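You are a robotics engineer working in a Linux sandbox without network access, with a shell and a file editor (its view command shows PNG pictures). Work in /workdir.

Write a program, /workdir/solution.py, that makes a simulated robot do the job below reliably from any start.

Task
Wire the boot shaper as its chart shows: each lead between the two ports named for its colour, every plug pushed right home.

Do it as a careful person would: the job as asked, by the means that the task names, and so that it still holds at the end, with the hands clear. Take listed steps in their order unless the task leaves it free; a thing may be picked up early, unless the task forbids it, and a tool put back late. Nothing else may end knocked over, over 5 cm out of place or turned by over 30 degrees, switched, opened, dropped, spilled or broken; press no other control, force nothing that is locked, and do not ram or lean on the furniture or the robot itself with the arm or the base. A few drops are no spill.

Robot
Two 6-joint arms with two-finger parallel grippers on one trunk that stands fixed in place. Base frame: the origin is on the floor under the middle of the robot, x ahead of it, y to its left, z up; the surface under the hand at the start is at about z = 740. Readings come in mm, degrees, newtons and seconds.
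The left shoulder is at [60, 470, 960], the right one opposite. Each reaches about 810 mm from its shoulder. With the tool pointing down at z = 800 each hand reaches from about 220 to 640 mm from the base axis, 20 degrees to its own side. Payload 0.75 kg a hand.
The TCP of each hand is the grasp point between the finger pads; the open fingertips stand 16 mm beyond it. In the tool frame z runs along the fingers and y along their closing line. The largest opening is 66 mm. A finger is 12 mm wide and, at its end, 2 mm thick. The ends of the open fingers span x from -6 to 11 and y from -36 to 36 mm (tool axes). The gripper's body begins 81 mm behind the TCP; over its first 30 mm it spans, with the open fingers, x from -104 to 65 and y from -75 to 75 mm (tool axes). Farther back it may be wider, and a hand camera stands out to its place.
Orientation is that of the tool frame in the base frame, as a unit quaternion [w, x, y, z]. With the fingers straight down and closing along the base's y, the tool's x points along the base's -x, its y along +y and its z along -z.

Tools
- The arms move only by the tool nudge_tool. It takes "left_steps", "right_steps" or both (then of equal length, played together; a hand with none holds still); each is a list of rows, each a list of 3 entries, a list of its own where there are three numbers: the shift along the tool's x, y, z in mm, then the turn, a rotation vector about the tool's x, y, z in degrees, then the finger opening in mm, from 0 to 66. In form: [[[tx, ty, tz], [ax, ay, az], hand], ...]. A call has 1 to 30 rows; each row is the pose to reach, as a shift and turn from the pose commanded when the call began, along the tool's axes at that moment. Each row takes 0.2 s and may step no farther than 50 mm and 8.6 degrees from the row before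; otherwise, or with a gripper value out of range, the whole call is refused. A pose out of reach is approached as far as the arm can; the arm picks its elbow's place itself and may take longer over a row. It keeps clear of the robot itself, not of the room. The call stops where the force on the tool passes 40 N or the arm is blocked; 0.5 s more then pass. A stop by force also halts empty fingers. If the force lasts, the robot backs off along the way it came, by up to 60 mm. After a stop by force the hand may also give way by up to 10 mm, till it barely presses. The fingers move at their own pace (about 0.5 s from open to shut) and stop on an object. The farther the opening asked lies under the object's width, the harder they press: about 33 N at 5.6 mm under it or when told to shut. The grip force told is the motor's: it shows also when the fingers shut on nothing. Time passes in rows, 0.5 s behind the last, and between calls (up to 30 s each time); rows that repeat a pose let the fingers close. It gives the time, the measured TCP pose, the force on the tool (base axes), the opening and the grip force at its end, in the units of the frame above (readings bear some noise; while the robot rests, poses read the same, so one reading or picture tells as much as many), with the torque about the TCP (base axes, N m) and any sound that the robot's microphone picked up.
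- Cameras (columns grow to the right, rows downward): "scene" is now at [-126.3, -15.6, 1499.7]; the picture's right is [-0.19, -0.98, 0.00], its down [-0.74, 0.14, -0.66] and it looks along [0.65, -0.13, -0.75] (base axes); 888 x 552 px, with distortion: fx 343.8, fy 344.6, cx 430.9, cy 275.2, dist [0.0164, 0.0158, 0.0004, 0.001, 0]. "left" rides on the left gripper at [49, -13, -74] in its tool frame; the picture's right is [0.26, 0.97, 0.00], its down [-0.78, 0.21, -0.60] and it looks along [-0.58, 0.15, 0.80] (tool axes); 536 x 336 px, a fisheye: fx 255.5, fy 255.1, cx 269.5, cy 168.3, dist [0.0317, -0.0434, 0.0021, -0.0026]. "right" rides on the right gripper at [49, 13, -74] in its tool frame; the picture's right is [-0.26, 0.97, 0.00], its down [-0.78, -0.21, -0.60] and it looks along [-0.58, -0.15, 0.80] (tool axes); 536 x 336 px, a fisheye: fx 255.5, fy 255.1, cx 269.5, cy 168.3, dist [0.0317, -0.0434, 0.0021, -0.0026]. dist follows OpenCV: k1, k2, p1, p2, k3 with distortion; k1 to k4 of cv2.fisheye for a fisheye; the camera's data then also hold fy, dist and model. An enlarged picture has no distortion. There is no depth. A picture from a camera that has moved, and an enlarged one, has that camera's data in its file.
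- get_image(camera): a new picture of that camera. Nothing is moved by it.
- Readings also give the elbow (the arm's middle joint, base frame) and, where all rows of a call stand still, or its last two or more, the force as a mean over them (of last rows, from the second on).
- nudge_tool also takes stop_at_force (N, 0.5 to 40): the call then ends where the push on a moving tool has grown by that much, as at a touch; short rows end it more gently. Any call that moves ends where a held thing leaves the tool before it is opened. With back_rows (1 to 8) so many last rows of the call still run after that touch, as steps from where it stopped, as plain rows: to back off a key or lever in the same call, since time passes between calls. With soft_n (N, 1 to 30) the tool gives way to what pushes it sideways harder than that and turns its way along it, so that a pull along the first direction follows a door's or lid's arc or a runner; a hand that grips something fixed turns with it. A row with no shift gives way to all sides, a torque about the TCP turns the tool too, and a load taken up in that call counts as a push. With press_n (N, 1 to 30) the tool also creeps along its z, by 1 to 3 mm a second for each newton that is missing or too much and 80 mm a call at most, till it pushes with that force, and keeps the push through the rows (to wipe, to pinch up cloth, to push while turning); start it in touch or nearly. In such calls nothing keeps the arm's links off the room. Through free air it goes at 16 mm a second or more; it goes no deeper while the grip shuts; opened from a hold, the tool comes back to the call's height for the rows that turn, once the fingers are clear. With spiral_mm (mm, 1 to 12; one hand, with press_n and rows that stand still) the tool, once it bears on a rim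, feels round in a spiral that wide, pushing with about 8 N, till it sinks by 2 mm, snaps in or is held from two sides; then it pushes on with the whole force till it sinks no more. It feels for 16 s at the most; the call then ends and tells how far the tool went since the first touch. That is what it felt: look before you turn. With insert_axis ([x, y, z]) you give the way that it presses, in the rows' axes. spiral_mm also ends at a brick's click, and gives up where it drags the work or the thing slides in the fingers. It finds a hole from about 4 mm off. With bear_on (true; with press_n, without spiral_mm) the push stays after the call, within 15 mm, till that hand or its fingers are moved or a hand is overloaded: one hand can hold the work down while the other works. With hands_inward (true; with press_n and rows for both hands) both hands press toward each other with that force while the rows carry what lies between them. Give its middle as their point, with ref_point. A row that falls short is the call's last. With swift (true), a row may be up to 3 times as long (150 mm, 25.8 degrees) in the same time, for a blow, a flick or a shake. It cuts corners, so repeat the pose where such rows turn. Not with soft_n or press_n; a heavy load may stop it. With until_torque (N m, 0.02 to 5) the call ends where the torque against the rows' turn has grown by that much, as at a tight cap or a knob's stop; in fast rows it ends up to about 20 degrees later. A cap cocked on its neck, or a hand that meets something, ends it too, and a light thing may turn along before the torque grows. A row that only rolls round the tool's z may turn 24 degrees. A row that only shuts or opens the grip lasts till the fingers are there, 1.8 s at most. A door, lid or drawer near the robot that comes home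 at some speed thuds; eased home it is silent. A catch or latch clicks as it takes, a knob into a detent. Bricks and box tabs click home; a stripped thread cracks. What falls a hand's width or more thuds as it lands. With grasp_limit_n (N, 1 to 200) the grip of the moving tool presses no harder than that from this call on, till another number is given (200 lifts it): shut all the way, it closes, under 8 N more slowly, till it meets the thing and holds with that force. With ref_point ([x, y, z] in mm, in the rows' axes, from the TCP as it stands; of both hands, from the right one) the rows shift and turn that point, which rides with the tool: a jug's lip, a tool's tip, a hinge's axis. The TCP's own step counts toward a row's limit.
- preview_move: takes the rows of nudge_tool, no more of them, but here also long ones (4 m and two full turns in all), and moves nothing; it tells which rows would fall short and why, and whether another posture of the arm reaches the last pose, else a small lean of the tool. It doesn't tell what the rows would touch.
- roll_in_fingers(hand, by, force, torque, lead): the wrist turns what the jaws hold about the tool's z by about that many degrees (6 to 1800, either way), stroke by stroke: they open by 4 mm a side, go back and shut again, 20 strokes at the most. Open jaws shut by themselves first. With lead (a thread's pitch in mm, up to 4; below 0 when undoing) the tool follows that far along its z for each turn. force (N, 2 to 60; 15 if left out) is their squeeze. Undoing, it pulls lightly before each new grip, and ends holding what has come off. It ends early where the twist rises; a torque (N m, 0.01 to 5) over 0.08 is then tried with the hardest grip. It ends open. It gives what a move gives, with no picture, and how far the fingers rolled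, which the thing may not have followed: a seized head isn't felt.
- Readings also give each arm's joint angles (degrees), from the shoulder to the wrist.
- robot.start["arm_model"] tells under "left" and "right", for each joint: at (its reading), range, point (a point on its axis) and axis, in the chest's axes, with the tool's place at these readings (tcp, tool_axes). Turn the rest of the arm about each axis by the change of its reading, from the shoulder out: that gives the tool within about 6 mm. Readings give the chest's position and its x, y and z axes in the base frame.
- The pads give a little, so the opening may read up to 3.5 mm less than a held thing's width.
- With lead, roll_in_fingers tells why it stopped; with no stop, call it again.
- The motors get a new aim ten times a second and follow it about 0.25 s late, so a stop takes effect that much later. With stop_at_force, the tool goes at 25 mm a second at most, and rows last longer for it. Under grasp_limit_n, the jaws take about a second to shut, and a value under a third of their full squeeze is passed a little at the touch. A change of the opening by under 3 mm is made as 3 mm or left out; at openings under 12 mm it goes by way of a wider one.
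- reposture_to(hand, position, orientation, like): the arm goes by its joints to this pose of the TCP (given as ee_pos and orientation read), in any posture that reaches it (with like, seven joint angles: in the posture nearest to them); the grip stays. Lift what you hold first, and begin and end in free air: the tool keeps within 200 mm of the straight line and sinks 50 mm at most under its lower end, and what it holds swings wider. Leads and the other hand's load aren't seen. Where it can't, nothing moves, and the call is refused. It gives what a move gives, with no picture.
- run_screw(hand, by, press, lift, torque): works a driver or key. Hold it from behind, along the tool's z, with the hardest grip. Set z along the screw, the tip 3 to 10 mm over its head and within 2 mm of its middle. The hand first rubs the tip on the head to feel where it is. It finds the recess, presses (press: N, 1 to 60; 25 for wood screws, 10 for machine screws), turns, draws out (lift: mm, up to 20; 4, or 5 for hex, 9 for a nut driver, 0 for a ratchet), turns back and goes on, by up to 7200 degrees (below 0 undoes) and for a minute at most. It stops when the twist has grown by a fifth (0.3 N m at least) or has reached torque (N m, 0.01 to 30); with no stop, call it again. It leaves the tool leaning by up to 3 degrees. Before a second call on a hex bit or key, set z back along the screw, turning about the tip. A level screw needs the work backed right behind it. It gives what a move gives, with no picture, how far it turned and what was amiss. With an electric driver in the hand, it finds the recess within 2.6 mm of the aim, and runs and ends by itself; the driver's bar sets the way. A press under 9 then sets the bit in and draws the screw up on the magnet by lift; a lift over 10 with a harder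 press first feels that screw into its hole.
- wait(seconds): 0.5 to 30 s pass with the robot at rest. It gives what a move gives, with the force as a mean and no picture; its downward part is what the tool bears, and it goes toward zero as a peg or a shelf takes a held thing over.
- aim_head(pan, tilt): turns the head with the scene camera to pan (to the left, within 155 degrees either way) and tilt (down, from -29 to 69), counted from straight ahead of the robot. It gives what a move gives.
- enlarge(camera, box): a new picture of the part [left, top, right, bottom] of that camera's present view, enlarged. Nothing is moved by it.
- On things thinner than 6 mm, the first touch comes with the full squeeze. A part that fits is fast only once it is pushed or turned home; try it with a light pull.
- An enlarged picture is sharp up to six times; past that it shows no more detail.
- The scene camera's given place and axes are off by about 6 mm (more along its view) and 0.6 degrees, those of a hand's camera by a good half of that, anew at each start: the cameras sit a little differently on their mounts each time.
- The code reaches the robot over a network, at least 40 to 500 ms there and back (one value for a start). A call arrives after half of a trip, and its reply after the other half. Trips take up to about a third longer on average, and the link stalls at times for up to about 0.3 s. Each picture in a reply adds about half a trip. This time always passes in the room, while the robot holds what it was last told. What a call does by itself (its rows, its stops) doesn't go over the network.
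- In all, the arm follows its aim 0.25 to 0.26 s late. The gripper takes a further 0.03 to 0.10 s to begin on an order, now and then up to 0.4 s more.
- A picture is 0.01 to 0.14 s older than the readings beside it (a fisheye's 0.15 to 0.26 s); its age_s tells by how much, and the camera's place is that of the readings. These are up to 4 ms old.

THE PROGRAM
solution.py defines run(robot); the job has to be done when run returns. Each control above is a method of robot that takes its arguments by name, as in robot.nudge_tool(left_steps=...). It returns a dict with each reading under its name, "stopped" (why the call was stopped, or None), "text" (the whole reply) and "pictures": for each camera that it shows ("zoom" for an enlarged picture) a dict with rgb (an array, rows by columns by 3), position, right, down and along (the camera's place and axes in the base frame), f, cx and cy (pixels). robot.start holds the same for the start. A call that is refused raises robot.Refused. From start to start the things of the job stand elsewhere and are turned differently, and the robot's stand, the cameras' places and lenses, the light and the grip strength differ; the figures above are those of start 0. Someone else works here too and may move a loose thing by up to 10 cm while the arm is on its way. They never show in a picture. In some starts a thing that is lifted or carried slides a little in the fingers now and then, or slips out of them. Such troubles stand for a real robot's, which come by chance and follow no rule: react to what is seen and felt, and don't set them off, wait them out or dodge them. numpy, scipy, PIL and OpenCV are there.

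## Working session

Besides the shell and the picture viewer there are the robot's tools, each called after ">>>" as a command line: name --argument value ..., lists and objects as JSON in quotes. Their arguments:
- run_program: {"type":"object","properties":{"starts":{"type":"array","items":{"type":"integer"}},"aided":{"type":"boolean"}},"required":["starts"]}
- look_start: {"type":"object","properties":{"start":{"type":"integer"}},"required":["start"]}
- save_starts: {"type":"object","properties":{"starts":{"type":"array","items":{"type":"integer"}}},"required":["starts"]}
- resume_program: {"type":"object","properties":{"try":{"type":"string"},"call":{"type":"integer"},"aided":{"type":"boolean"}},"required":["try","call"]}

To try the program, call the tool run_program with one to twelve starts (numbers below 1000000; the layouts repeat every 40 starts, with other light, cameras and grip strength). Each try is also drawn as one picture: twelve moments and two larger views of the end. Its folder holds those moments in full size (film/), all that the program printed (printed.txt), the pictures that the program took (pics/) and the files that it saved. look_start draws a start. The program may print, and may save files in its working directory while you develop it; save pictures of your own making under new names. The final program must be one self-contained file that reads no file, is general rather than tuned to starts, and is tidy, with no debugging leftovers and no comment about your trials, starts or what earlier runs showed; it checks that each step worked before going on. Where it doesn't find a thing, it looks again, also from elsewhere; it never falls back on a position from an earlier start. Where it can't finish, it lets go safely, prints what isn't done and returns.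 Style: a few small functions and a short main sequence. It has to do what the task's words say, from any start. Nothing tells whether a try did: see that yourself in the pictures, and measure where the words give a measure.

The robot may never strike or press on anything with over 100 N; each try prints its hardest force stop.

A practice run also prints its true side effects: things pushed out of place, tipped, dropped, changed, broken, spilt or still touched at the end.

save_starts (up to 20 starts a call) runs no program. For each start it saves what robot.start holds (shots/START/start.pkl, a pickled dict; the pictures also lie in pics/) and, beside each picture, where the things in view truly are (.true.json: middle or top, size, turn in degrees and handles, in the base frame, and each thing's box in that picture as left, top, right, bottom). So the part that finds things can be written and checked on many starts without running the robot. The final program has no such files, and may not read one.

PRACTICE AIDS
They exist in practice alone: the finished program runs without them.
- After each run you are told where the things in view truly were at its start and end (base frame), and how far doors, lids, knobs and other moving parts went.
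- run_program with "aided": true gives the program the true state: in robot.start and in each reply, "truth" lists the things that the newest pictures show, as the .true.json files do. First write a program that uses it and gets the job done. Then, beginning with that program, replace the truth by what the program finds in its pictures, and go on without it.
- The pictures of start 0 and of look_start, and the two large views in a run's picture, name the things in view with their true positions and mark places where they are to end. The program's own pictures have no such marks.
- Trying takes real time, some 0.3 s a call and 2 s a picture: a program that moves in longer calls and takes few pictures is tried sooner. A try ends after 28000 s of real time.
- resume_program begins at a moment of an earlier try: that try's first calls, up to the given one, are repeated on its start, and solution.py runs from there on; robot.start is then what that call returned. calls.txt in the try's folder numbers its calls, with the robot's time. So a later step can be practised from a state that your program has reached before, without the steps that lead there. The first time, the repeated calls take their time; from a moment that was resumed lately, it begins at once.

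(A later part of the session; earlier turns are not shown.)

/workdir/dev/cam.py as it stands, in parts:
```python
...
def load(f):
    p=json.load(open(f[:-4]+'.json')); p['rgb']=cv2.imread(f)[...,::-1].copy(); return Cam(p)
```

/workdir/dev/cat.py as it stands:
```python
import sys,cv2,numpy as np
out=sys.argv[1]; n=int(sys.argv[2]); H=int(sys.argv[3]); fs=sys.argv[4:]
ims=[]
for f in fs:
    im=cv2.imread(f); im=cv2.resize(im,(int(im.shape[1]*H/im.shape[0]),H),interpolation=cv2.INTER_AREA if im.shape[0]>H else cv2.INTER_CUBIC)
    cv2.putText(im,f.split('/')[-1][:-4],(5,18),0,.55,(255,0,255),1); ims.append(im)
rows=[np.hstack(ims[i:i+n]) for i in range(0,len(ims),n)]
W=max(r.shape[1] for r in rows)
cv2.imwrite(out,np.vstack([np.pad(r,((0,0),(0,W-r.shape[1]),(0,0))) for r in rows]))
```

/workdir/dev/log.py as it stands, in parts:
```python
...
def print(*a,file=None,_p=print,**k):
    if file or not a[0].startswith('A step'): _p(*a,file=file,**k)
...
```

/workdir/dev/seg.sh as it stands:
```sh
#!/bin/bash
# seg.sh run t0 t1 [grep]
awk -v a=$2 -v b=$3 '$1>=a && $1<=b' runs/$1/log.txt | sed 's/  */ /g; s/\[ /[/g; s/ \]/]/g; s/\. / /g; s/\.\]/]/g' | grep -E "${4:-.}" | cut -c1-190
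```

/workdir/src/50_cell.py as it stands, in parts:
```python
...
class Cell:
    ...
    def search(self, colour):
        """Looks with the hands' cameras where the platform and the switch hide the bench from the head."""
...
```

View /workdir/tmp/a.png

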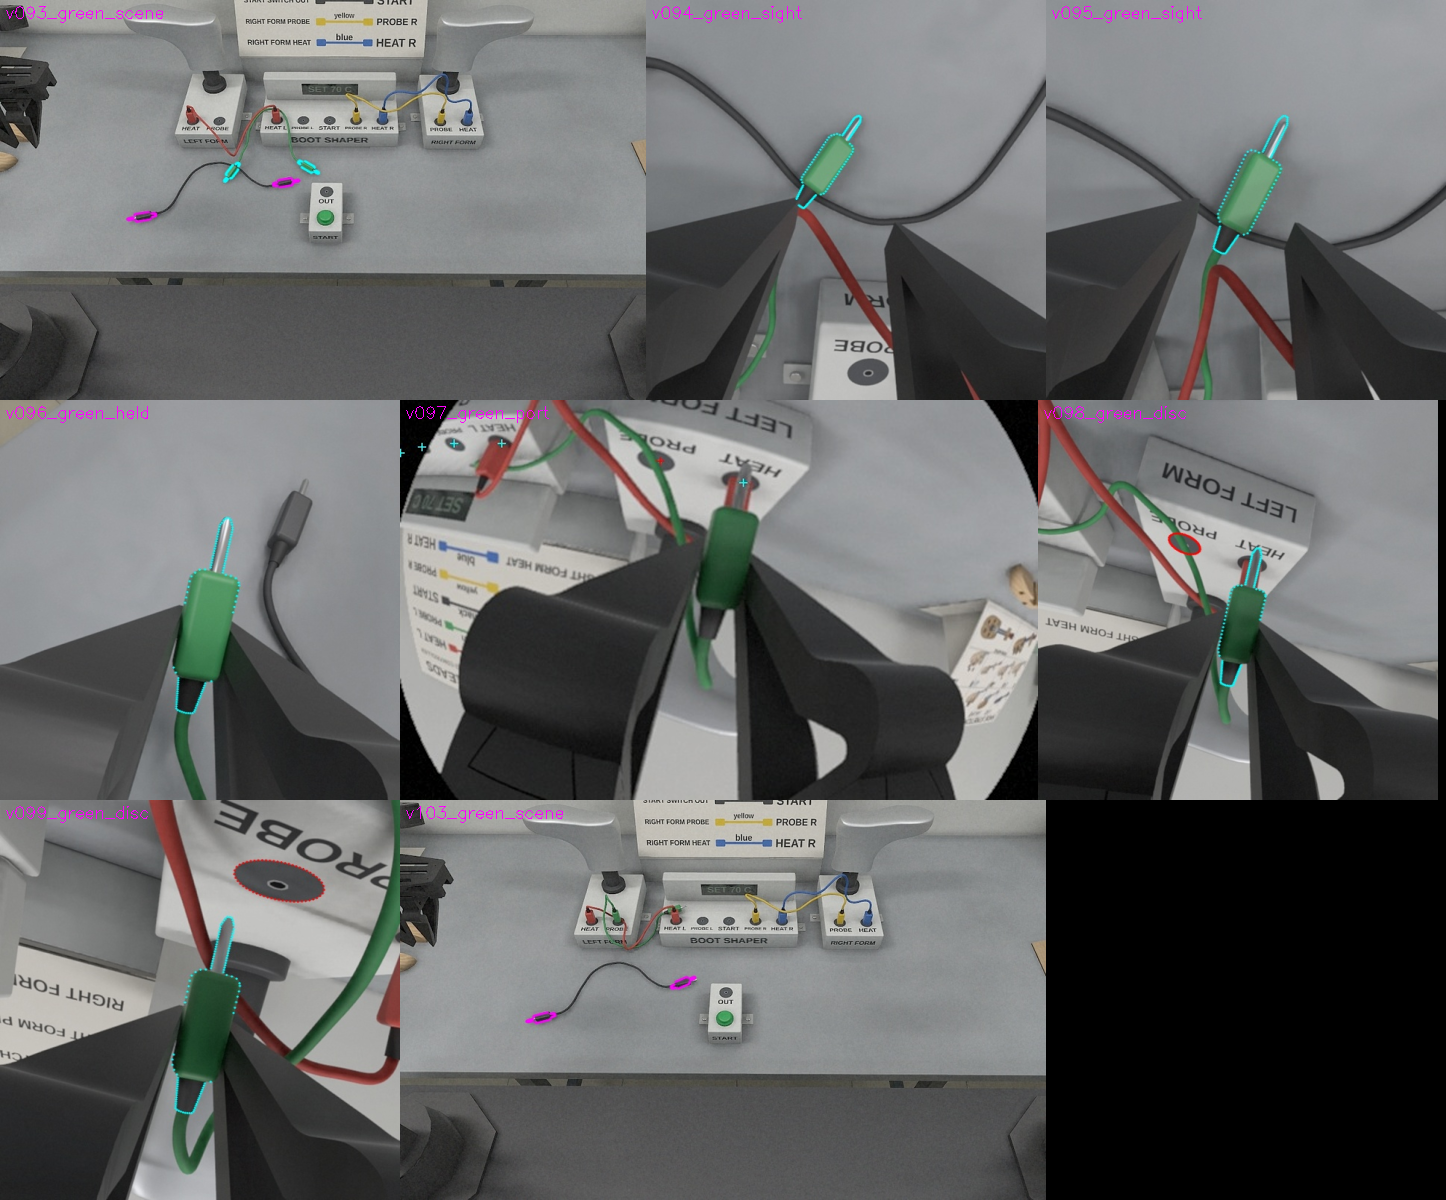

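```bash
cd /workdir && dev/seg.sh 027_start1 573 781 'PLAN|!|INSERTED|TROUBLE|held|grip|RECOVER|port|DOUBT' | cut -c1-150; echo; python dev/sum.py runs/027_*; python dev/cat.py tmp/a.png 3 400 runs/027_start1/v08[4-9]*.jpg runs/027_start1/v09[0-2]*.jpg
```

```text
 573.1 PLAN left (346,-87,746 y96 p0) t90/0 c71 -> (417,238,747 y41 p10) PROBE L
 600.2 grip 0 200 -> 0.0 25.9 [330.4 -103.6 763.1]
 600.2 RECOVER Trouble('the fingers closed to 0.0 mm')
 601.9 grip 25 200 -> 24.8 0.0 [330.6 -103.6 762.9]
 604.2 TROUBLE Trouble('the fingers closed to 0.0 mm')
 614.3 PLAN left (365,-92,746 y84 p0) t90/0 c58 -> (414,234,747 y41 p10) PROBE L
 640.7 grip 0 200 -> 0.0 25.9 [355.1 -107.7 768]
 640.7 RECOVER Trouble('the fingers closed to 0.0 mm')
 642.4 grip 25 200 -> 25.2 0.0 [354.6 -106.7 767]
 644.7 TROUBLE Trouble('the fingers closed to 0.0 mm')
 654.6 PLAN left (369,-96,746 y90 p0) t72/180 c49 -> (432,259,746 y84 p0) 
 681.9 grip 0 200 -> 11.2 32.9 [372.4 -98 763.8]
 693.8 grip 0 4 -> 11.9 5.6 [436.3 264 777.6]
 702.6 grip 25 200 -> 23.1 0.0 [434.5 254.1 757.2]
 712.0 PLAN left (437,262,746 y84 p0) t55/0 c0 -> LEFT FORM PROBE
 736.4 grip 0 200 -> 11.2 33.0 [431.2 243.7 750.6]
 738.4 held v087 True pad [-5.4 0.2 2] tilt 41 rot [0 14 -1] [99 100 99] gap 11.2
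 746.9 port v088 LEFT FORM PROBE off [-15.8 -8.9 -2.7] -9:1.83 -9:2.70 -11:2.71 -8:2.57 46:1.76
 761.3 RECOVER Trouble('the plug or the port is not to be seen')
 772.1 ! stopped in row 5 (left hand): F passed its limit at 40 N 
 773.8 grip 25 200 -> 22.4 0.1 [466 232.3 800.8]
 776.1 TROUBLE Trouble('the left arm was held up: stopped in row 5 (left hand): the force on the tool passed its limit at 40 N (the readings are from 
 778.2 ! stopped in row 5 (left hand): F passed its limit at 40 N 
 778.2 TROUBLE Trouble('the left arm was held up: stopped in row 5 (left hand): the force on the tool passed its limit at 40 N (the readings are from 
 780.0 ! stopped in row 4 (left hand): F passed its limit at 40 N 
 780.0 TROUBLE Trouble('the left arm was held up: stopped in row 4 (left hand): the force on the tool passed its limit at 40 N (the readings are from 

== runs/027_start1 9/10 D14 D12 D14 P11 D12 Daa! D23 P! P! R D!* P12 ?! ?! D11 P11 ?! ?! ?! ?! ?! | 1338.9 CAPPED1338.9 END real 2139
   417 v057 yel R (352,-132 y132) t55/0 c0 -> PROBE R askew askew !! the plug lies askew in the fingers
   573 v075 gre L (346,-87 y96) t90/0 c71 -> (417,238 y41 p10) PROBE L !! the fingers closed to 0.0 mm
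   614 v078 gre L (365,-92 y84) t90/0 c58 -> (414,234 y41 p10) PROBE L !! the fingers closed to 0.0 mm
   712 v084 gre L (437,262 y84) t55/0 c0 -> LEFTF PROBE [40N] !! the left arm was held up: stopped in row 5 (left hand): the  [40N] !! the left arm was held up: stopped in row 5 (left hand): the  [40N] !! the left arm was held up: stopped in row 4 (left hand): the 
   880 v103 gre search search search search !! no way to take the green lead
   923 v108 gre search search search search !! no way to take the green lead
   1130 v133 gre search search search search !! no way to take the green lead
   1173 v138 gre search search search search !! no way to take the green lead
   1216 v143 gre search search search search !! no way to take the green lead
   1264 v148 gre search search search search !! no way to take the green lead
   1307 v153 gre search search search search !! no way to take the green lead
== runs/027_start10 10/10 D14 P14 D11 Paa! D13 D21 P11a D11 R D11 D11 P11* | 844.3 END real 1598
   239 v040 blu L (481,41 y138) t90/0 c49 -> (415,-117 y-82 p10) HEAT R askew askew !! the plug lies askew in the fingers
== runs/027_start12 10/10 D12 P13 T D11 P11 T* D11* P11 Paa! D12 D115nn P!* T Daa! P11 P11 | 1259.9 END real 2401
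   582 v067 blu R (421,-74 y84) t90/0 c13 -> (336,-76 y100 p10) RIGHTF HEAT askew askew !! the plug lies askew in the fingers
   903 v114 gre L (366,61 y150) t90/0 c0 -> (292,316 y122 p10) PROBE L [40N] [40N] !! the left arm was held up: stopped in row 3 (left hand): the  [40N] !! the left arm was held up: stopped in row 3 (left hand): the  [40N] !! the left arm was held up: stopped in row 5 (left hand): the  [40N] !! the left arm was held up: stopped in row 4 (left hand): the 
   1011 v120 gre L (425,-37 y48) t55/0 c49 -> LEFTF PROBE askew askew !! the plug lies askew in the fingers
== runs/027_start18 10/10 D13 P12 D12 Paa! D19* D11 D31 P11 D12 D11 P11a | 810.4 END real 1557
   232 v038 blu R (426,-119 y150) t90/0 c0 -> (386,-132 y97 p10) HEAT R askew askew !! the plug lies askew in the fingers
== runs/027_start2 6/10 D15 P11 D11 P22 R D11 D11!* | 467.0 CAPPED467.0 END real 897
   401 v059 bla L (448,226 y66) t55/0 c26 -> START OK e1 p1 [40N] e1 p1 !! the left arm was held up: stopped in row 5 (left hand): the  [40N] e1 p1 !! the left arm was held up: stopped in row 5 (left hand): the  [40N] e1 p1 !! the left arm was held up: stopped in row 5 (left hand): the  [40N] e1 p1 !! the left arm was held up: stopped in row 5 (left hand): the  [40N] e1 p1 !! the left arm was held up: stopped in row 5 (left hand): the  [40N] e1 p1 !! the left arm was held up: stopped in row 5 (left hand): the  [40N] e1 p1 !! the left arm was held up: stopped in row 5 (left hand): the  [40N] e1 p1 !! the left arm was held up: stopped in row 5 (left hand): the 
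== runs/027_start22 10/10 D110 P14 P14 P14 D11 R P11 D11 D123nn* D11 P! D! P! D! P! D11 | 1156.1 END real 2120
   846 v145 bla L (416,114 y78) t90/0 c0 -> (454,161 y45 p10) START !! the hand cannot get at the port
   908 v149 bla L (454,145 y60) t55/0 c13 -> START !! the hand cannot get at the port
   954 v153 bla L (457,133 y60) t90/0 c0 -> (455,130 y27 p10) START !! the fingers closed to 0.0 mm
   984 v156 bla L (466,127 y60) t55/0 c26 -> START !! the hand cannot get at the port
   1032 v160 bla L (468,116 y54) t90/0 c0 -> (433,130 y34 p10) START !! the hand cannot get at the port
== runs/027_start3 10/10 D12 D12 D12 D13 D14 P11 D11 P11 D11 P11 | 704.1 END real 1280
== runs/027_start31 10/10 D14 D12 T! T! R D13 D12 D12 P11 P11 P11 D21 P11 | 775.1 END real 1512
   140 v025 blu R CABLE (510,-417 y87) t72/180 c0 -> (443,-447 y87) !! it is not where it was seen
   161 v027 blu R CABLE (510,-431 y95) t72/180 c13 -> (442,-461 y110) !! it is not where it was seen
== runs/027_start4 10/10 D13 P11 D12 R! P! R Paa! P110 R D11 D11 P11 R Paa! P11 D11 P112n* | 1208.3 END real 2149
   238 v039 blu R (538,-303 y-108) t55/180r-24 c40 -> (500,-269 y-119) !! the right arm was held up: stopped in row 5 (right hand): th
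   272 v042 blu R (530,-294 y-132) t90/0 c71 -> (499,-271 y-59 p10) RIGHTF HEAT !! there is no room for the hand
   343 v047 blu R (489,-268 y-138) t90/0 c0 -> (433,-153 y104 p10) RIGHTF HEAT askew askew !! the plug lies askew in the fingers [thud]
   849 v105 gre L (414,95 y150) t90/0 c0 -> (432,118 y-97 p10) LEFTF PROBE askew askew !! the plug lies askew in the fingers
== runs/027_start6 10/10 D12 D12 D12 P22 D11 P! P! P22 R D21 P11 T T D15* T Paa! D21 | 1158.2 END real 2013
   391 v059 yel R (476,26 y156) t90/0 c58 -> (388,-107 y126 p10) PROBE R !! the fingers closed to 0.0 mm
   425 v062 yel R (482,36 y150) t72/0 c71 -> (388,-107 y126 p10) PROBE R !! the fingers closed to 0.0 mm
   983 v123 bla search search L (368,217 y90) t90/0 c0 -> (455,259 y44 p10) START askew askew !! the plug lies askew in the fingers
== runs/027_start8 6/10 P16 P15 D21 P11 R T! T! D! T! T! D! T! D13 D12 P! | 827.9 CAPPED827.9 END real 1442
   455 v057 bla L CABLE (341,599 y137) t55/0 c0 -> (321,518 y137) !! it is not where it was seen
   478 v059 bla L CABLE (329,619 y111) t55/0 c0 -> (331,538 y111) !! it is not where it was seen
   500 v061 bla L (394,359 y-72) t55/0 c0 -> START SWITCH OUT !! it is not where it was seen
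   531 v064 bla L CABLE (433,555 y136) t90/0 c0 -> (391,474 y136) !! it is not where it was seen
   557 v067 bla L CABLE (340,601 y133) t55/0 c13 -> (342,521 y118) !! it is not where it was seen
   579 v069 bla L (394,358 y-72) t55/0 c26 -> START SWITCH OUT !! the fingers closed to 0.0 mm
   617 v072 bla L CABLE (343,597 y136) t72/0 c22 -> (346,517 y136) !! it is not where it was seen
   800 v099 gre L (369,-84 y-174) t90/0 c45 -> (296,292 y132 p10) PROBE L !! the fingers closed to 0.0 mm
== runs/027_start9 10/10 D12 Daa! P12 D12 P12 P11* D11 D11 P! R P11 P11* R D11a* | 994.0 END real 1724
   82 v014 red L (481,105 y-102) t55/0 c36 -> HEAT L askew askew !! the plug lies askew in the fingers
   597 v079 gre L (410,-111 y-156) t72/0 c58 -> (383,61 y-112 p10) LEFTF PROBE !! the plug slipped out of the fingers
```

View /workdir/tmp/a.png

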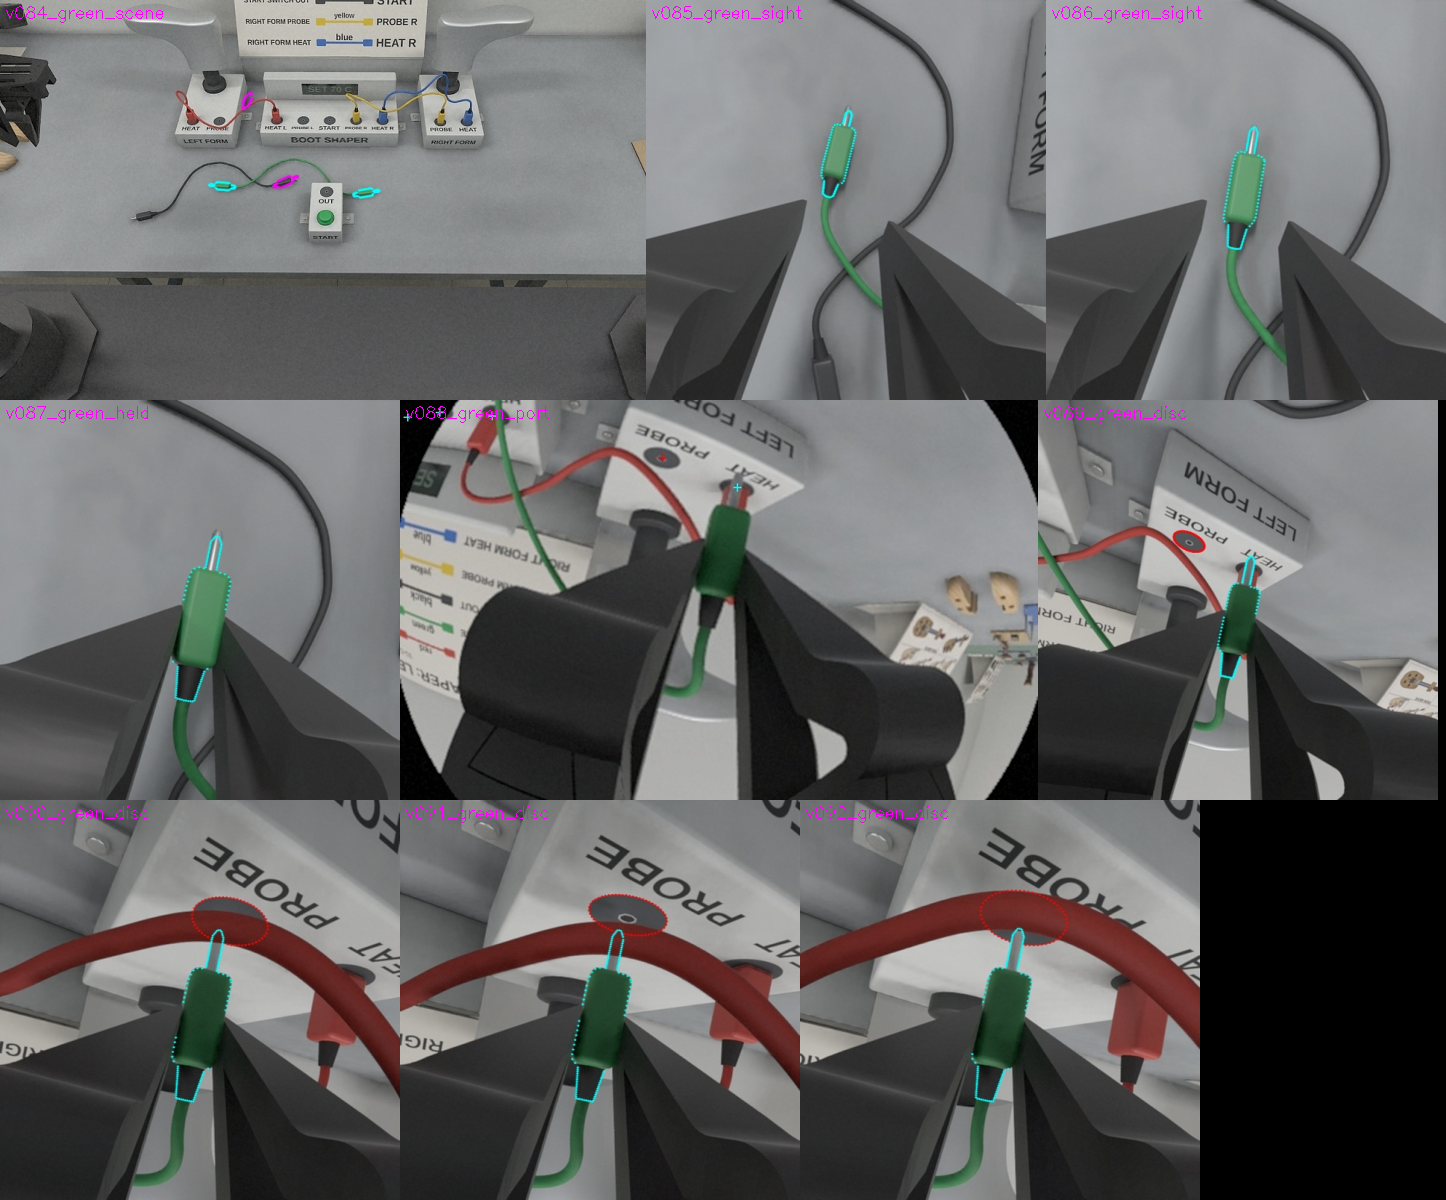

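```bash
cd /workdir; python - <<'EOF'
import json,glob,numpy as np
for s in range(40):
    f=glob.glob(f'shots/{s}/pics/*scene.true.json')[0]
    T=json.load(open(f))['things']
    d={}
    for t in T:
        if t['name'].endswith(' lead'): d[t['name'][:3]]=t['centre']
    print(s,' '.join(f"{k}({int(d[k][0])},{int(d[k][1])})" if k in d else k+'?' for k in ('red','bla','gre','yel','blu')))
EOF
```

```text
0 red(444,217) bla(305,131) gre(460,-212) yel(329,-356) blu(455,-315)
1 red(518,400) bla(453,285) gre(410,-222) yel(361,-267) blu(509,-202)
2 red(508,321) bla(382,298) gre(509,-181) yel(392,-279) blu(490,-168)
3 red(454,159) bla(442,260) gre(417,-275) yel(318,-319) blu(407,-341)
4 red(493,268) bla(363,196) gre(402,-261) yel(358,-346) blu(521,-176)
5 red(425,297) bla(351,402) gre(359,-86) yel(295,-87) blu(455,-132)
6 red(510,397) bla(334,339) gre(499,-184) yel(383,-86) blu(474,-269)
7 red(508,384) bla(436,282) gre(402,-144) yel(382,-217) blu(522,-74)
8 red(402,312) bla(406,498) gre(456,-246) yel(328,-204) blu(484,-221)
9 red(442,223) bla(312,175) gre(445,-289) yel(281,-204) blu(390,-312)
10 red(496,444) bla(351,440) gre(405,-141) yel(330,-83) blu(506,-99)
11 red(530,378) bla(456,293) gre(457,-228) yel(343,-271) blu(430,-167)
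12 red(406,380) bla(270,370) gre(399,-111) yel(258,-152) blu(409,-201)
13 red(371,392) bla(301,400) gre(391,-97) yel(258,-198) blu(358,-256)
14 red(383,346) bla(328,269) gre(362,-251) yel(298,-268) blu(407,-191)
15 red(341,210) bla(492,212) gre(401,-237) yel(440,-296) blu(474,-264)
16 red(498,355) bla(402,418) gre(341,-221) yel(303,-227) blu(442,-199)
17 red(381,372) bla(367,396) gre(341,-212) yel(299,-202) blu(415,-228)
18 red(476,376) bla(413,392) gre(340,-225) yel(297,-153) blu(460,-244)
19 red(383,200) bla(256,309) gre(380,-236) yel(242,-259) blu(388,-281)
20 red(450,263) bla(401,185) gre(331,-289) yel(270,-333) blu(500,-400)
21 red(410,291) bla(284,434) gre(316,-206) yel(239,-167) blu(410,-78)
22 red(463,193) bla(327,158) gre(433,-361) yel(461,-220) blu(485,-295)
23 red(476,230) bla(335,373) gre(357,-212) yel(309,-154) blu(450,-232)
24 red(451,281) bla(326,240) gre(458,-219) yel(275,-291) blu(452,-359)
25 red(497,315) bla(440,390) gre(400,-104) yel(362,-198) blu(532,-211)
26 red(468,316) bla(498,352) gre(378,-275) yel(450,-182) blu(498,-272)
27 red(401,297) bla(323,302) gre(441,-139) yel(400,-364) blu(342,-237)
28 red(475,200) bla(398,361) gre(482,-385) yel(361,-216) blu(441,-254)
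29 red(392,310) bla(337,399) gre(402,-183) yel(242,-160) blu(407,-216)
30 red(433,318) bla(319,203) gre(371,-223) yel(293,-226) blu(450,-155)
31 red(470,303) bla(336,296) gre(426,-226) yel(307,-283) blu(476,-320)
32 red(322,189) bla(343,415) gre(358,-207) yel(289,-271) blu(244,-96)
33 red(454,300) bla(388,398) gre(471,-205) yel(335,-237) blu(472,-196)
34 red(399,233) bla(405,227) gre(373,-299) yel(380,-436) blu(498,-364)
35 red(330,408) bla(289,392) gre(308,-144) yel(244,-161) blu(407,-134)
36 red(403,311) bla(275,312) gre(305,-242) yel(265,-249) blu(412,-292)
37 red(398,306) bla(280,345) gre(405,-103) yel(256,-156) blu(443,-298)
38 red(419,495) bla(323,461) gre(372,-97) yel(327,-159) blu(456,-61)
39 red(482,378) bla(319,331) gre(357,-252) yel(311,-157) blu(415,-221)
```

```bash
cd /workdir && cat dev/before.py; grep -H " held " runs/027_*/log.txt | grep False | sed 's/runs.027_start//; s/.log.txt://; s/  */ /g' | cut -c1-130; python dev/cat.py tmp/a.png 6 280 $(grep -H " held " runs/027_*/log.txt | grep False | sed 's/log.txt://' | awk '{d=$1; sub(/[0-9.]*$/,"",d); for(i=1;i<=NF;i++) if($i=="held") print d $(i+1)"*.jpg"}')
```

```text
import sys,re,glob,subprocess
# before.py PATTERN kind maxn runs... : montage of the last picture(s) before each matching RECOVER/TROUBLE line
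pat,back,maxn=sys.argv[1],int(sys.argv[2]),int(sys.argv[3]); files=[]
for d in sys.argv[4:]:
    vs=[]; n=0
    for l in open(d+'/log.txt'):
        m=re.search(r' (v\d\d\d)',l)
        if m: vs.append((m.group(1),l.strip()))
        if 'RECOVER' in l and re.search(pat,l) and n<maxn:
            n+=1
            for v,line in vs[-back:]: files+=glob.glob(f'{d}/{v}*.jpg'); print(d[-2:],re.sub(' +',' ',line)[:110])
subprocess.run(['python','dev/cat.py','tmp/a.png','6','300']+files)
1 443.5 held v060 False pad [ 5.4 -0. -3.8] tilt 34 rot [-1 21 1] [100 99 98] gap 11.2
1 462.5 held v061 False pad [ 5.2 -0.6 -3.8] tilt 35 rot [ 0 20 0] [99 99 96] gap 11.2
10 277.1 held v043 False pad [-8. -0.2 -0.7] tilt 70 rot [ -1 -15 -1] [100 100 99] gap 13.9
10 291.4 held v044 False pad [-8. 0.1 -0.5] tilt 70 rot [ -1 -15 -1] [100 100 99] gap 13.9
10 487.9 held v070 False pad [-0.9 0.5 -2.7] tilt 67 rot [ -4 -12 -1] [100 94 99] gap 11.3
12 626.6 held v070 False pad [-22.3 9.2 3.3] tilt 53 rot [ 0 2 -1] [43 4 78] gap 2.6
12 643.8 held v071 False pad [-24.7 8.2 8.5] tilt 49 rot [ 3 6 -3] [45 11 78] gap 2.6
121038.7 held v123 False pad [-2.5 -0.7 11.2] tilt 51 rot [8 4 2] [ 99 100 97] gap 11.2
121060.0 held v124 False pad [ 8.8 -1.3 -0.5] tilt 64 rot [ 1 -9 1] [ 98 100 99] gap 11.3
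18 269.8 held v041 False pad [-5.2 0.1 -2.4] tilt 66 rot [ 0 -11 0] [ 99 100 99] gap 13.8
18 284.3 held v042 False pad [-5.4 0.3 -2.4] tilt 66 rot [ 0 -11 0] [ 99 100 99] gap 13.8
18 758.8 held v113 False pad [-1.3 0.9 -1.8] tilt 67 rot [ 3 -12 0] [ 86 90 100] gap 11.3
4 384.5 held v050 False pad [-2.2 0.1 -1.8] tilt 67 rot [ 0 -12 0] [100 100 99] gap 14.0
4 400.0 held v051 False pad [-2. 0.4 -2.4] tilt 66 rot [ 0 -11 0] [100 100 99] gap 14.0
4 890.0 held v108 False pad [-4.2 -1.8 -2.2] tilt 67 rot [ 3 -12 0] [ 99 100 99] gap 11.3
4 905.1 held v109 False pad [-3.9 -1.3 -2.2] tilt 67 rot [ 3 -12 0] [ 99 100 99] gap 11.3
61044.1 held v128 False pad [-4.3 1.4 -2.1] tilt 67 rot [ 2 -12 -1] [ 99 94 100] gap 11.3
61060.1 held v129 False pad [-4.3 0.9 -2.3] tilt 68 rot [ 2 -13 -1] [ 99 92 100] gap 11.3
9 105.0 held v017 False pad [-2.6 1.6 8.4] tilt 51 rot [1 4 1] [100 100 100] gap 13.9
9 120.7 held v018 False pad [-2.3 1.5 8.1] tilt 53 rot [-1 2 0] [100 100 100] gap 13.9
9 940.5 held v110 False pad [-0.5 -0.1 8.8] tilt 57 rot [ 2 -2 2] [78 90 98] gap 11.4
```

View /workdir/tmp/a.png

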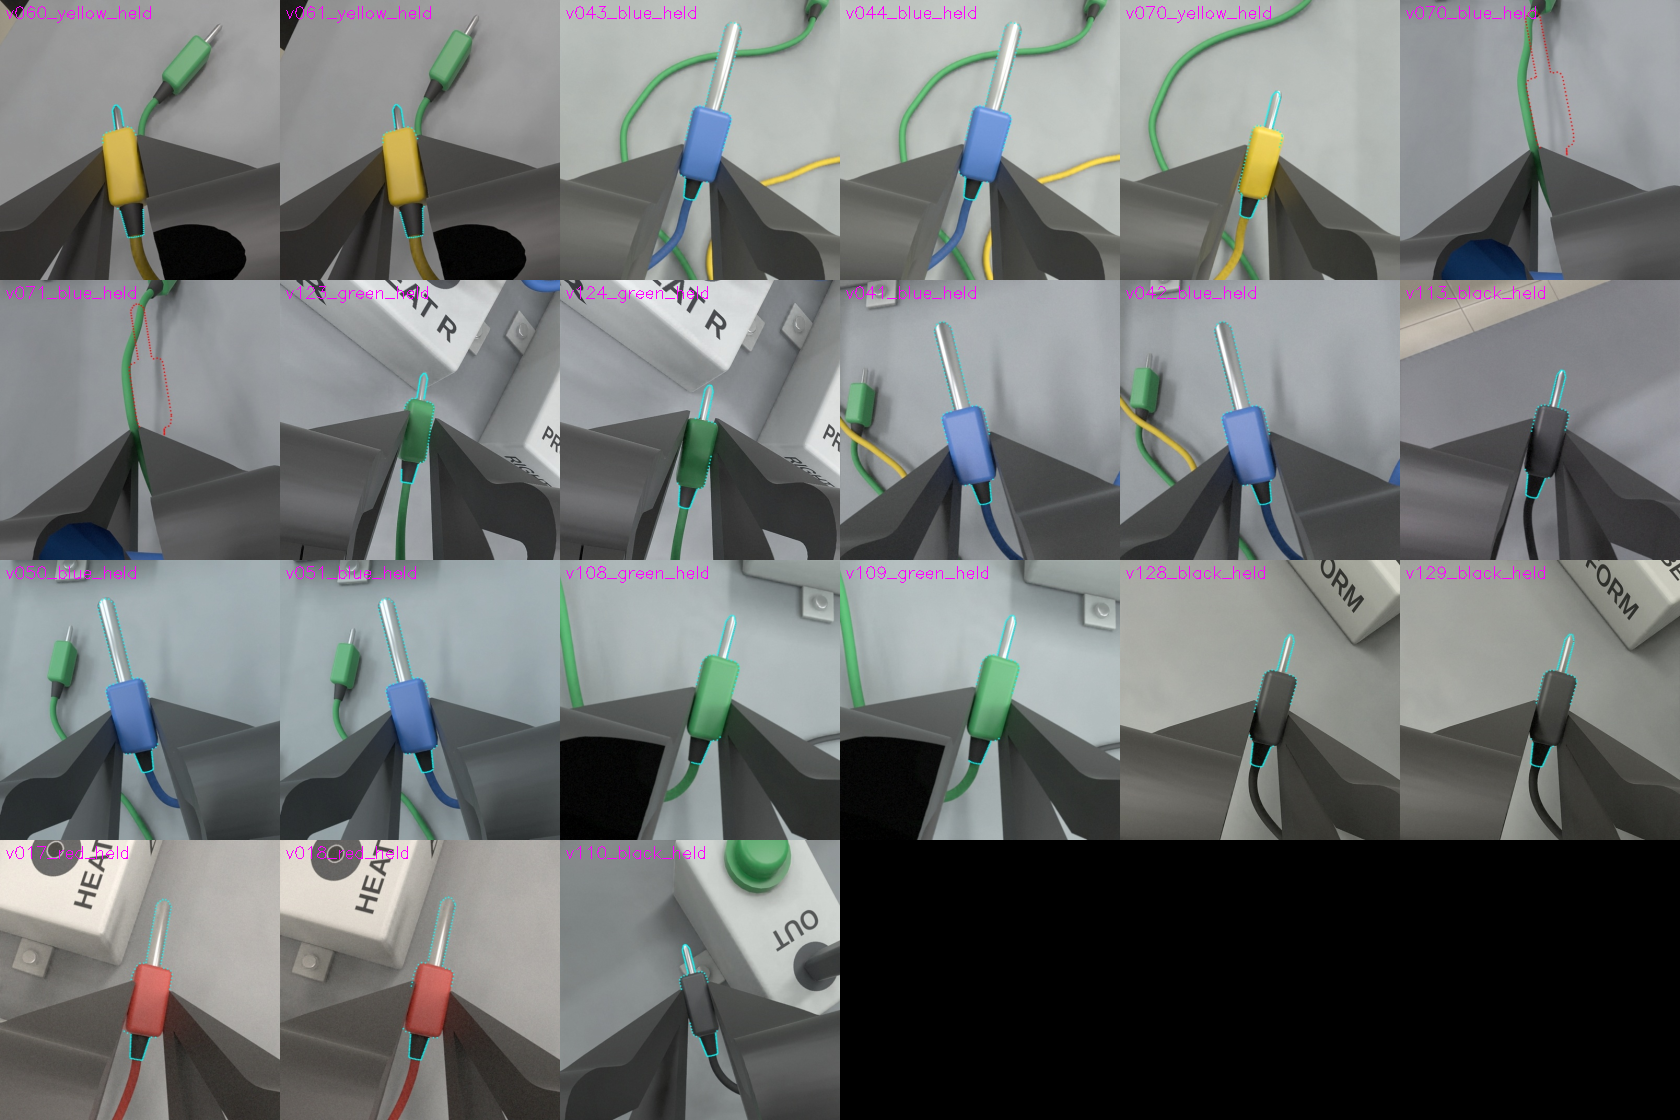

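```bash
cd /workdir && for s in "1 573 601" "1 614 641" "22 954 984" "6 391 424" "6 425 460" "8 800 830"; do set -- $s; echo == $1; dev/seg.sh 027_start$1 $2 $3 'SURVEY|PLAN|move|down|grip 0|adjus|sight' | cut -c1-150 | head -9; done; python dev/before.py 'closed to' 2 3 runs/027_* >/dev/null
```

```text
== 1
 573.1 SURVEY v075 green (346,-87,746 y96 p0) (375,-358,746 y-90 p0) | true [344, -90, 746]t90 [374, -363, 746]t90
 573.1 PLAN left (346,-87,746 y96 p0) t90/0 c71 -> (417,238,747 y41 p10) PROBE L
 587.1 sight v076 (333,-100,752 y97 p3) d [-12.8 -13.1 6.3] [99 100 95]
 590.5 sight v077 (336,-101,749 y95 p1) d [3 -0.7 -3.2] [99 99 97]
 598.5 down [330.8 -104.7 765.3] err [0 -0.4 1.3] F [1.2, -10.4, 8.9] dt 4.7 g 34.7
 600.2 grip 0 200 -> 0.0 25.9 [330.4 -103.6 763.1]
== 1
 614.3 SURVEY v078 green (365,-92,746 y84 p0) (372,-362,746 y-90 p0) | true [366, -92, 746]t90 [374, -363, 746]t90
 614.3 PLAN left (365,-92,746 y84 p0) t90/0 c58 -> (414,234,747 y41 p10) PROBE L
 627.8 sight v079 (355,-102,753 y87 p3) d [-9.8 -9.7 6.5] [98 99 94]
 631.1 sight v080 (358,-102,750 y85 p2) d [2.6 -0.2 -2.9] [99 98 96]
 639.0 down [353.4 -106.4 764.3] err [1.5 -0.3 -0.2] F [-2.9, 3.0, 5.2] dt 4.6 g 29.9
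 640.7 grip 0 200 -> 0.0 25.9 [355.1 -107.7 768]
== 22
 962.2 sight v154 (458,133,741 y63 p2) d [1.2 -0.8 -4.7] [80 85 92]
 965.0 sight v155 (459,134,739 y58 p-23) d [0.9 1.1 -1.8] [64 79 99]
 967.5 move 3 [459.8 126.1 769.5] err [3.7 -2.5 7.5] rot [-0.7 -0.5 0.1] sag [0 -1.5 -0.8 0.2 -0.2 -0] touch
 969.3 move 4 [461.7 124.8 769.1] err [5.6 -3.8 16.1] rot [-1 -1.2 -0] sag [0 -1.5 -0.8 0.2 -0.2 -0] touch
 971.7 down [462.8 123.8 769.4] err [6.7 -4.8 17.4] F [-5.9, 4.3, 18.8] dt 4.2 g 25.8
 973.1 grip 0 200 -> 0.0 23.6 [462.2 123.2 768.9]
== 6
 400.6 sight v060 (475,23,742 y157 p9) d [-1.7 -3.6 -3.8] [100 99 98]
 403.5 sight v061 (478,25,741 y156 p6) d [3.1 2.8 -1.2] [100 100 98]
 410.7 down [478.9 20.1 757] err [-0.8 1.5 1.2] F [-11.4, -15.7, 3.7] dt 4.4 g 29.2
 412.3 grip 0 200 -> 0.0 20.7 [480.1 21.2 759.5]
== 6
 425.2 SURVEY v062 yellow (482,36,746 y150 p0) | true [480, 47, 746]t90 [579, -184, 797]t0
 425.2 PLAN right (482,36,746 y150 p0) t72/0 c71 -> (388,-107,747 y126 p10) PROBE R
 435.1 sight v063 (479,39,738 y151 p3) d [-3.1 2.7 -8.1] [100 94 97]
 438.3 move 5 [470.2 16.2 779.8] err [-5.1 -1.4 -3.4] rot [-0.6 0.7 0.2] sag [-0.2 -1.7 -0.4 0.2 0 -0.3] 
 438.3 sight v064 (483,39,740 y151 p5) d [3.4 0.3 2] [100 95 98]
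 445.5 down [487.1 32.3 759] err [2.1 1.7 4.4] F [-12.4, -12.2, 5.3] dt 4.4 g 35.0
 447.1 grip 0 200 -> 0.0 22.5 [487.3 32.5 759.2]
 460.0 SURVEY v065 yellow (491,44,746 y150 p0) | true [488, 54, 746]t90 [579, -184, 797]t0
 460.0 PLAN right (491,44,746 y150 p0) t90/0 c45 -> (388,-107,747 y126 p10) PROBE R
== 8
 800.3 SURVEY v099 green (369,-84,746 y-174 p0) (464,-36,746 y108 p0) | true [459, -39, 747]t85 [365, -88, 749]t90
 800.3 PLAN left (369,-84,746 y-174 p0) t90/0 c45 -> (296,292,747 y132 p10) PROBE L
 811.5 sight v100 (377,-97,758 y-155 p-18) d [8.2 -12.6 11.9] [99 89 96]
 811.5 adjusted c22
 814.9 sight v101 (362,-102,759 y-163 p-52) d [-15.3 -5.2 1.1] [82 97 95]
 822.4 down [367.7 -100.6 775.2] err [0.8 -2.8 1.9] F [2.2, -2.9, 3.8] dt 4.5 g 26.2
 824.0 grip 0 200 -> 0.0 19.1 [366.7 -101 777]
```

View /workdir/tmp/a.png

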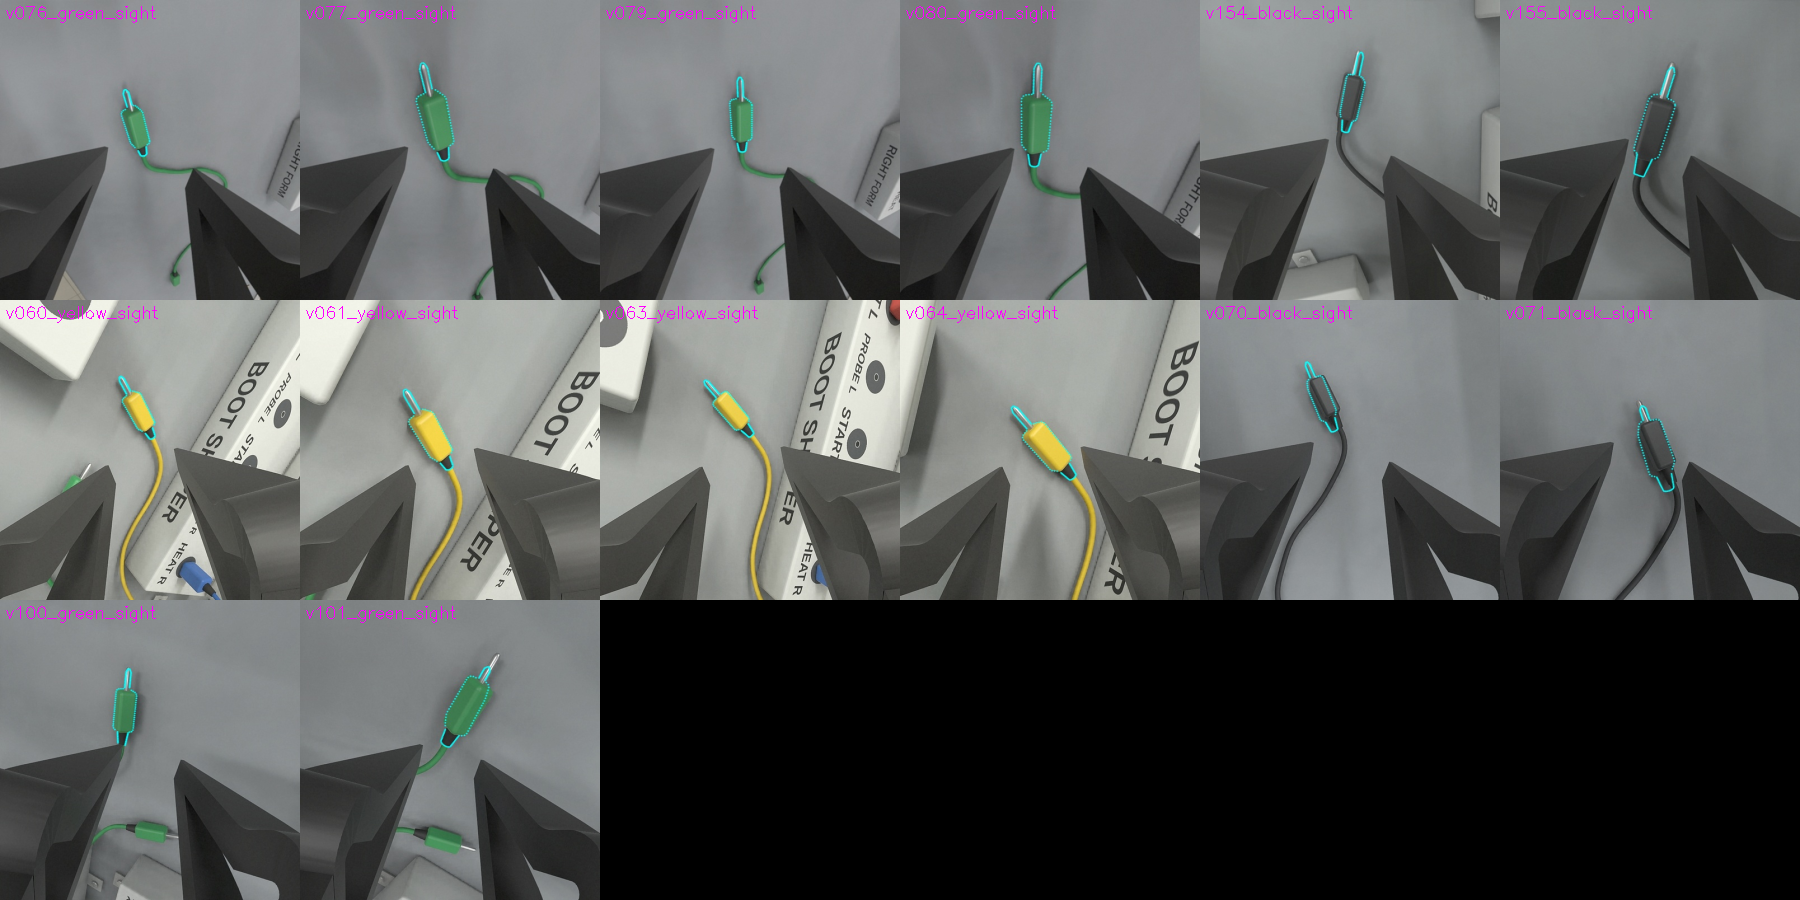

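```bash
cd /workdir && python - <<'EOF'
import glob,re,collections
C=collections.defaultdict(list)
for d in sorted(glob.glob('runs/02[567]_*')):
    cur=None
    for l in open(d+'/log.txt'):
        p=l.split()
        if len(p)<2: continue
        if p[1]=='PLAN':
            m=re.search(r' t(\d+)/(\d+)(r-?\d+)? c(\d+)',l); cur=['CABLE' in l,m.group(1),m.group(3) or '',int(m.group(4))]
        if p[1]=='adjusted' and cur: cur[3]=int(p[2][1:])
        if p[1]=='grip' and p[2]=='0' and cur:
            C[(cur[0],cur[2],cur[3])].append(f"{cur[1]}:{p[5]}"); cur=None
for k in sorted(C):
    v=C[k]; bad=[x for x in v if not (10.8<float(x[3:])<11.6 or 13.5<float(x[3:])<14.4)]
    print(k,len(v),'odd',bad)
EOF
```

```text
(False, '', 0) 123 odd ['55:2.4', '55:11.6', '90:11.6', '55:16.0', '0:0.0', '0:0.0', '90:11.6', '90:0.0', '55:11.6', '90:11.6', '55:11.6', '72:11.6', '90:11.6', '90:11.6']
(False, '', 13) 30 odd ['55:11.6', '55:11.6', '90:2.3']
(False, '', 22) 12 odd ['90:0.0']
(False, '', 26) 39 odd ['55:17.1', '55:6.0', '55:0.0', '90:11.6', '55:11.6', '55:11.6', '55:0.0']
(False, '', 36) 10 odd ['90:12.0']
(False, '', 45) 10 odd ['90:13.4', '90:16.7', '90:13.3', '90:15.6', '90:13.0', '90:13.3']
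(False, '', 49) 13 odd ['55:11.6', '90:16.5', '55:12.8', '55:15.6', '55:15.0']
(False, '', 58) 4 odd ['90:0.0', '90:0.0', '72:2.7']
(False, '', 71) 3 odd ['90:0.0', '72:11.6', '72:0.0']
(False, 'r-24', 40) 1 odd ['55:5.1']
(False, 'r-24', 63) 1 odd ['72:2.0']
(False, 'r-24', 67) 1 odd ['55:19.7']
(False, 'r-24', 75) 1 odd ['90:3.8']
(False, 'r23', 30) 1 odd []
(False, 'r23', 43) 1 odd ['72:2.3']
(False, 'r23', 75) 1 odd ['90:6.3']
(False, 'r45', 99) 1 odd ['72:2.9']
(False, 'r45', 134) 2 odd ['72:0.0', '90:2.2']
(True, '', 0) 6 odd ['72:2.4', '90:2.0', '90:0.0', '90:2.1', '90:2.3', '90:2.2']
```

```bash
cd /workdir && dev/seg.sh 027_start8 390 645 'SURVEY|PLAN|cable|sight|conf' | cut -c1-170 | head -24; python dev/cat.py tmp/a.png 2 440 runs/027_start8/v05[4-8]*.jpg runs/027_start8/v06[12]*.jpg
```

```text
 392.8 SURVEY v054 green (375,-135,746 y102 p0) (455,-409,746 y-72 p0) | true [375, -125, 746]t90 [451, -395, 746]t90
 392.8 conf (375,-135,746 y102 p0)3.9/1.00 (375,-135,746 y-60 p0)1.9/0.59 (455,-409,746 y-72 p0)3.5/0.92 (457,-415,747 y126 p0)1.4/0.41
 392.8 PLAN right (455,-409,746 y-72 p0) t55/0 c0 -> (296,-19,746 y124 p-0) 
 407.4 sight v055 (460,-389,751 y-66 p-8) d [5.3 19.9 4.9] [99 99 96]
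 410.5 sight v056 (458,-387,752 y-66 p-22) d [-2.6 1.9 1.3] [100 100 98]
 455.2 SURVEY v057 black (394,359,746 y-72 p0) | true [326, 624, 746]t90 [397, 344, 746]t90
 455.2 conf (394,359,746 y-72 p0)3.5/0.88 (392,366,744 y90 p0)2.2/0.51 (323,625,745 y-102 p0)2.6/0.55 (327,631,747 y84 p0)2.3/0.35 (342,585,747 y168 p0)2.3/0.23 (337,602,
 455.2 PLAN left CABLE (341,599,746 y137 p0) t55/0 c0 -> (321,518,746 y137 p-0) 
 468.2 cable v058 None guess (341,599,746 y137 p0)
 478.0 SURVEY v059 black (394,359,746 y-72 p0) | true [326, 624, 746]t90 [397, 344, 746]t90
 478.0 conf (395,359,745 y-72 p0)3.7/0.93 (392,366,742 y138 p0)2.2/0.43 (322,626,744 y-102 p0)2.4/0.50 (323,634,745 y96 p0)2.5/0.66 (198,425,743 y48 p0)1.6/0.23 (201,431,
 478.0 PLAN left CABLE (329,619,746 y111 p0) t55/0 c0 -> (331,538,746 y111 p-0) 
 491.1 cable v060 None guess (329,619,746 y111 p0)
 500.5 SURVEY v061 black (394,359,746 y-72 p0) | true [326, 624, 746]t90 [397, 344, 746]t90
 500.5 conf (394,359,746 y-72 p0)3.6/0.90 (393,366,744 y90 p0)2.7/0.54 (202,449,746 y-66 p0)1.5/0.21 (201,453,745 y108 p0)1.1/0.27 (322,625,745 y-102 p0)2.5/0.55 (328,632
 500.5 PLAN left (394,359,746 y-72 p0) t55/0 c0 -> START SWITCH OUT
 514.3 sight v062 (412,363,742 y-65 p-5) d [17.7 4.5 -3.8] [50 65 99]
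 517.7 sight v063 (399,375,745 y-57 p1) d [-12.9 12.2 2.3] [58 79 23]
 530.7 SURVEY v064 black (394,358,746 y-72 p0) | true [326, 624, 746]t90 [397, 344, 746]t90
 530.7 conf (395,359,745 y-72 p0)3.6/0.92 (393,366,744 y96 p0)2.2/0.54 (322,628,746 y-96 p0)2.7/0.61 (322,630,746 y102 p0)2.5/0.46 (203,444,747 y54 p0)1.7/0.23 (201,453,7
 530.7 PLAN left CABLE (433,555,746 y136 p0) t90/0 c0 -> (391,474,746 y136 p0) 
 544.6 cable v065 (433,543,746 y155 p0) guess (433,555,746 y136 p0)
 547.2 cable v066 None guess (433,543,746 y155 p0)
 556.7 SURVEY v067 black (394,358,746 y-72 p0) | true [326, 624, 746]t90 [397, 344, 746]t90
```

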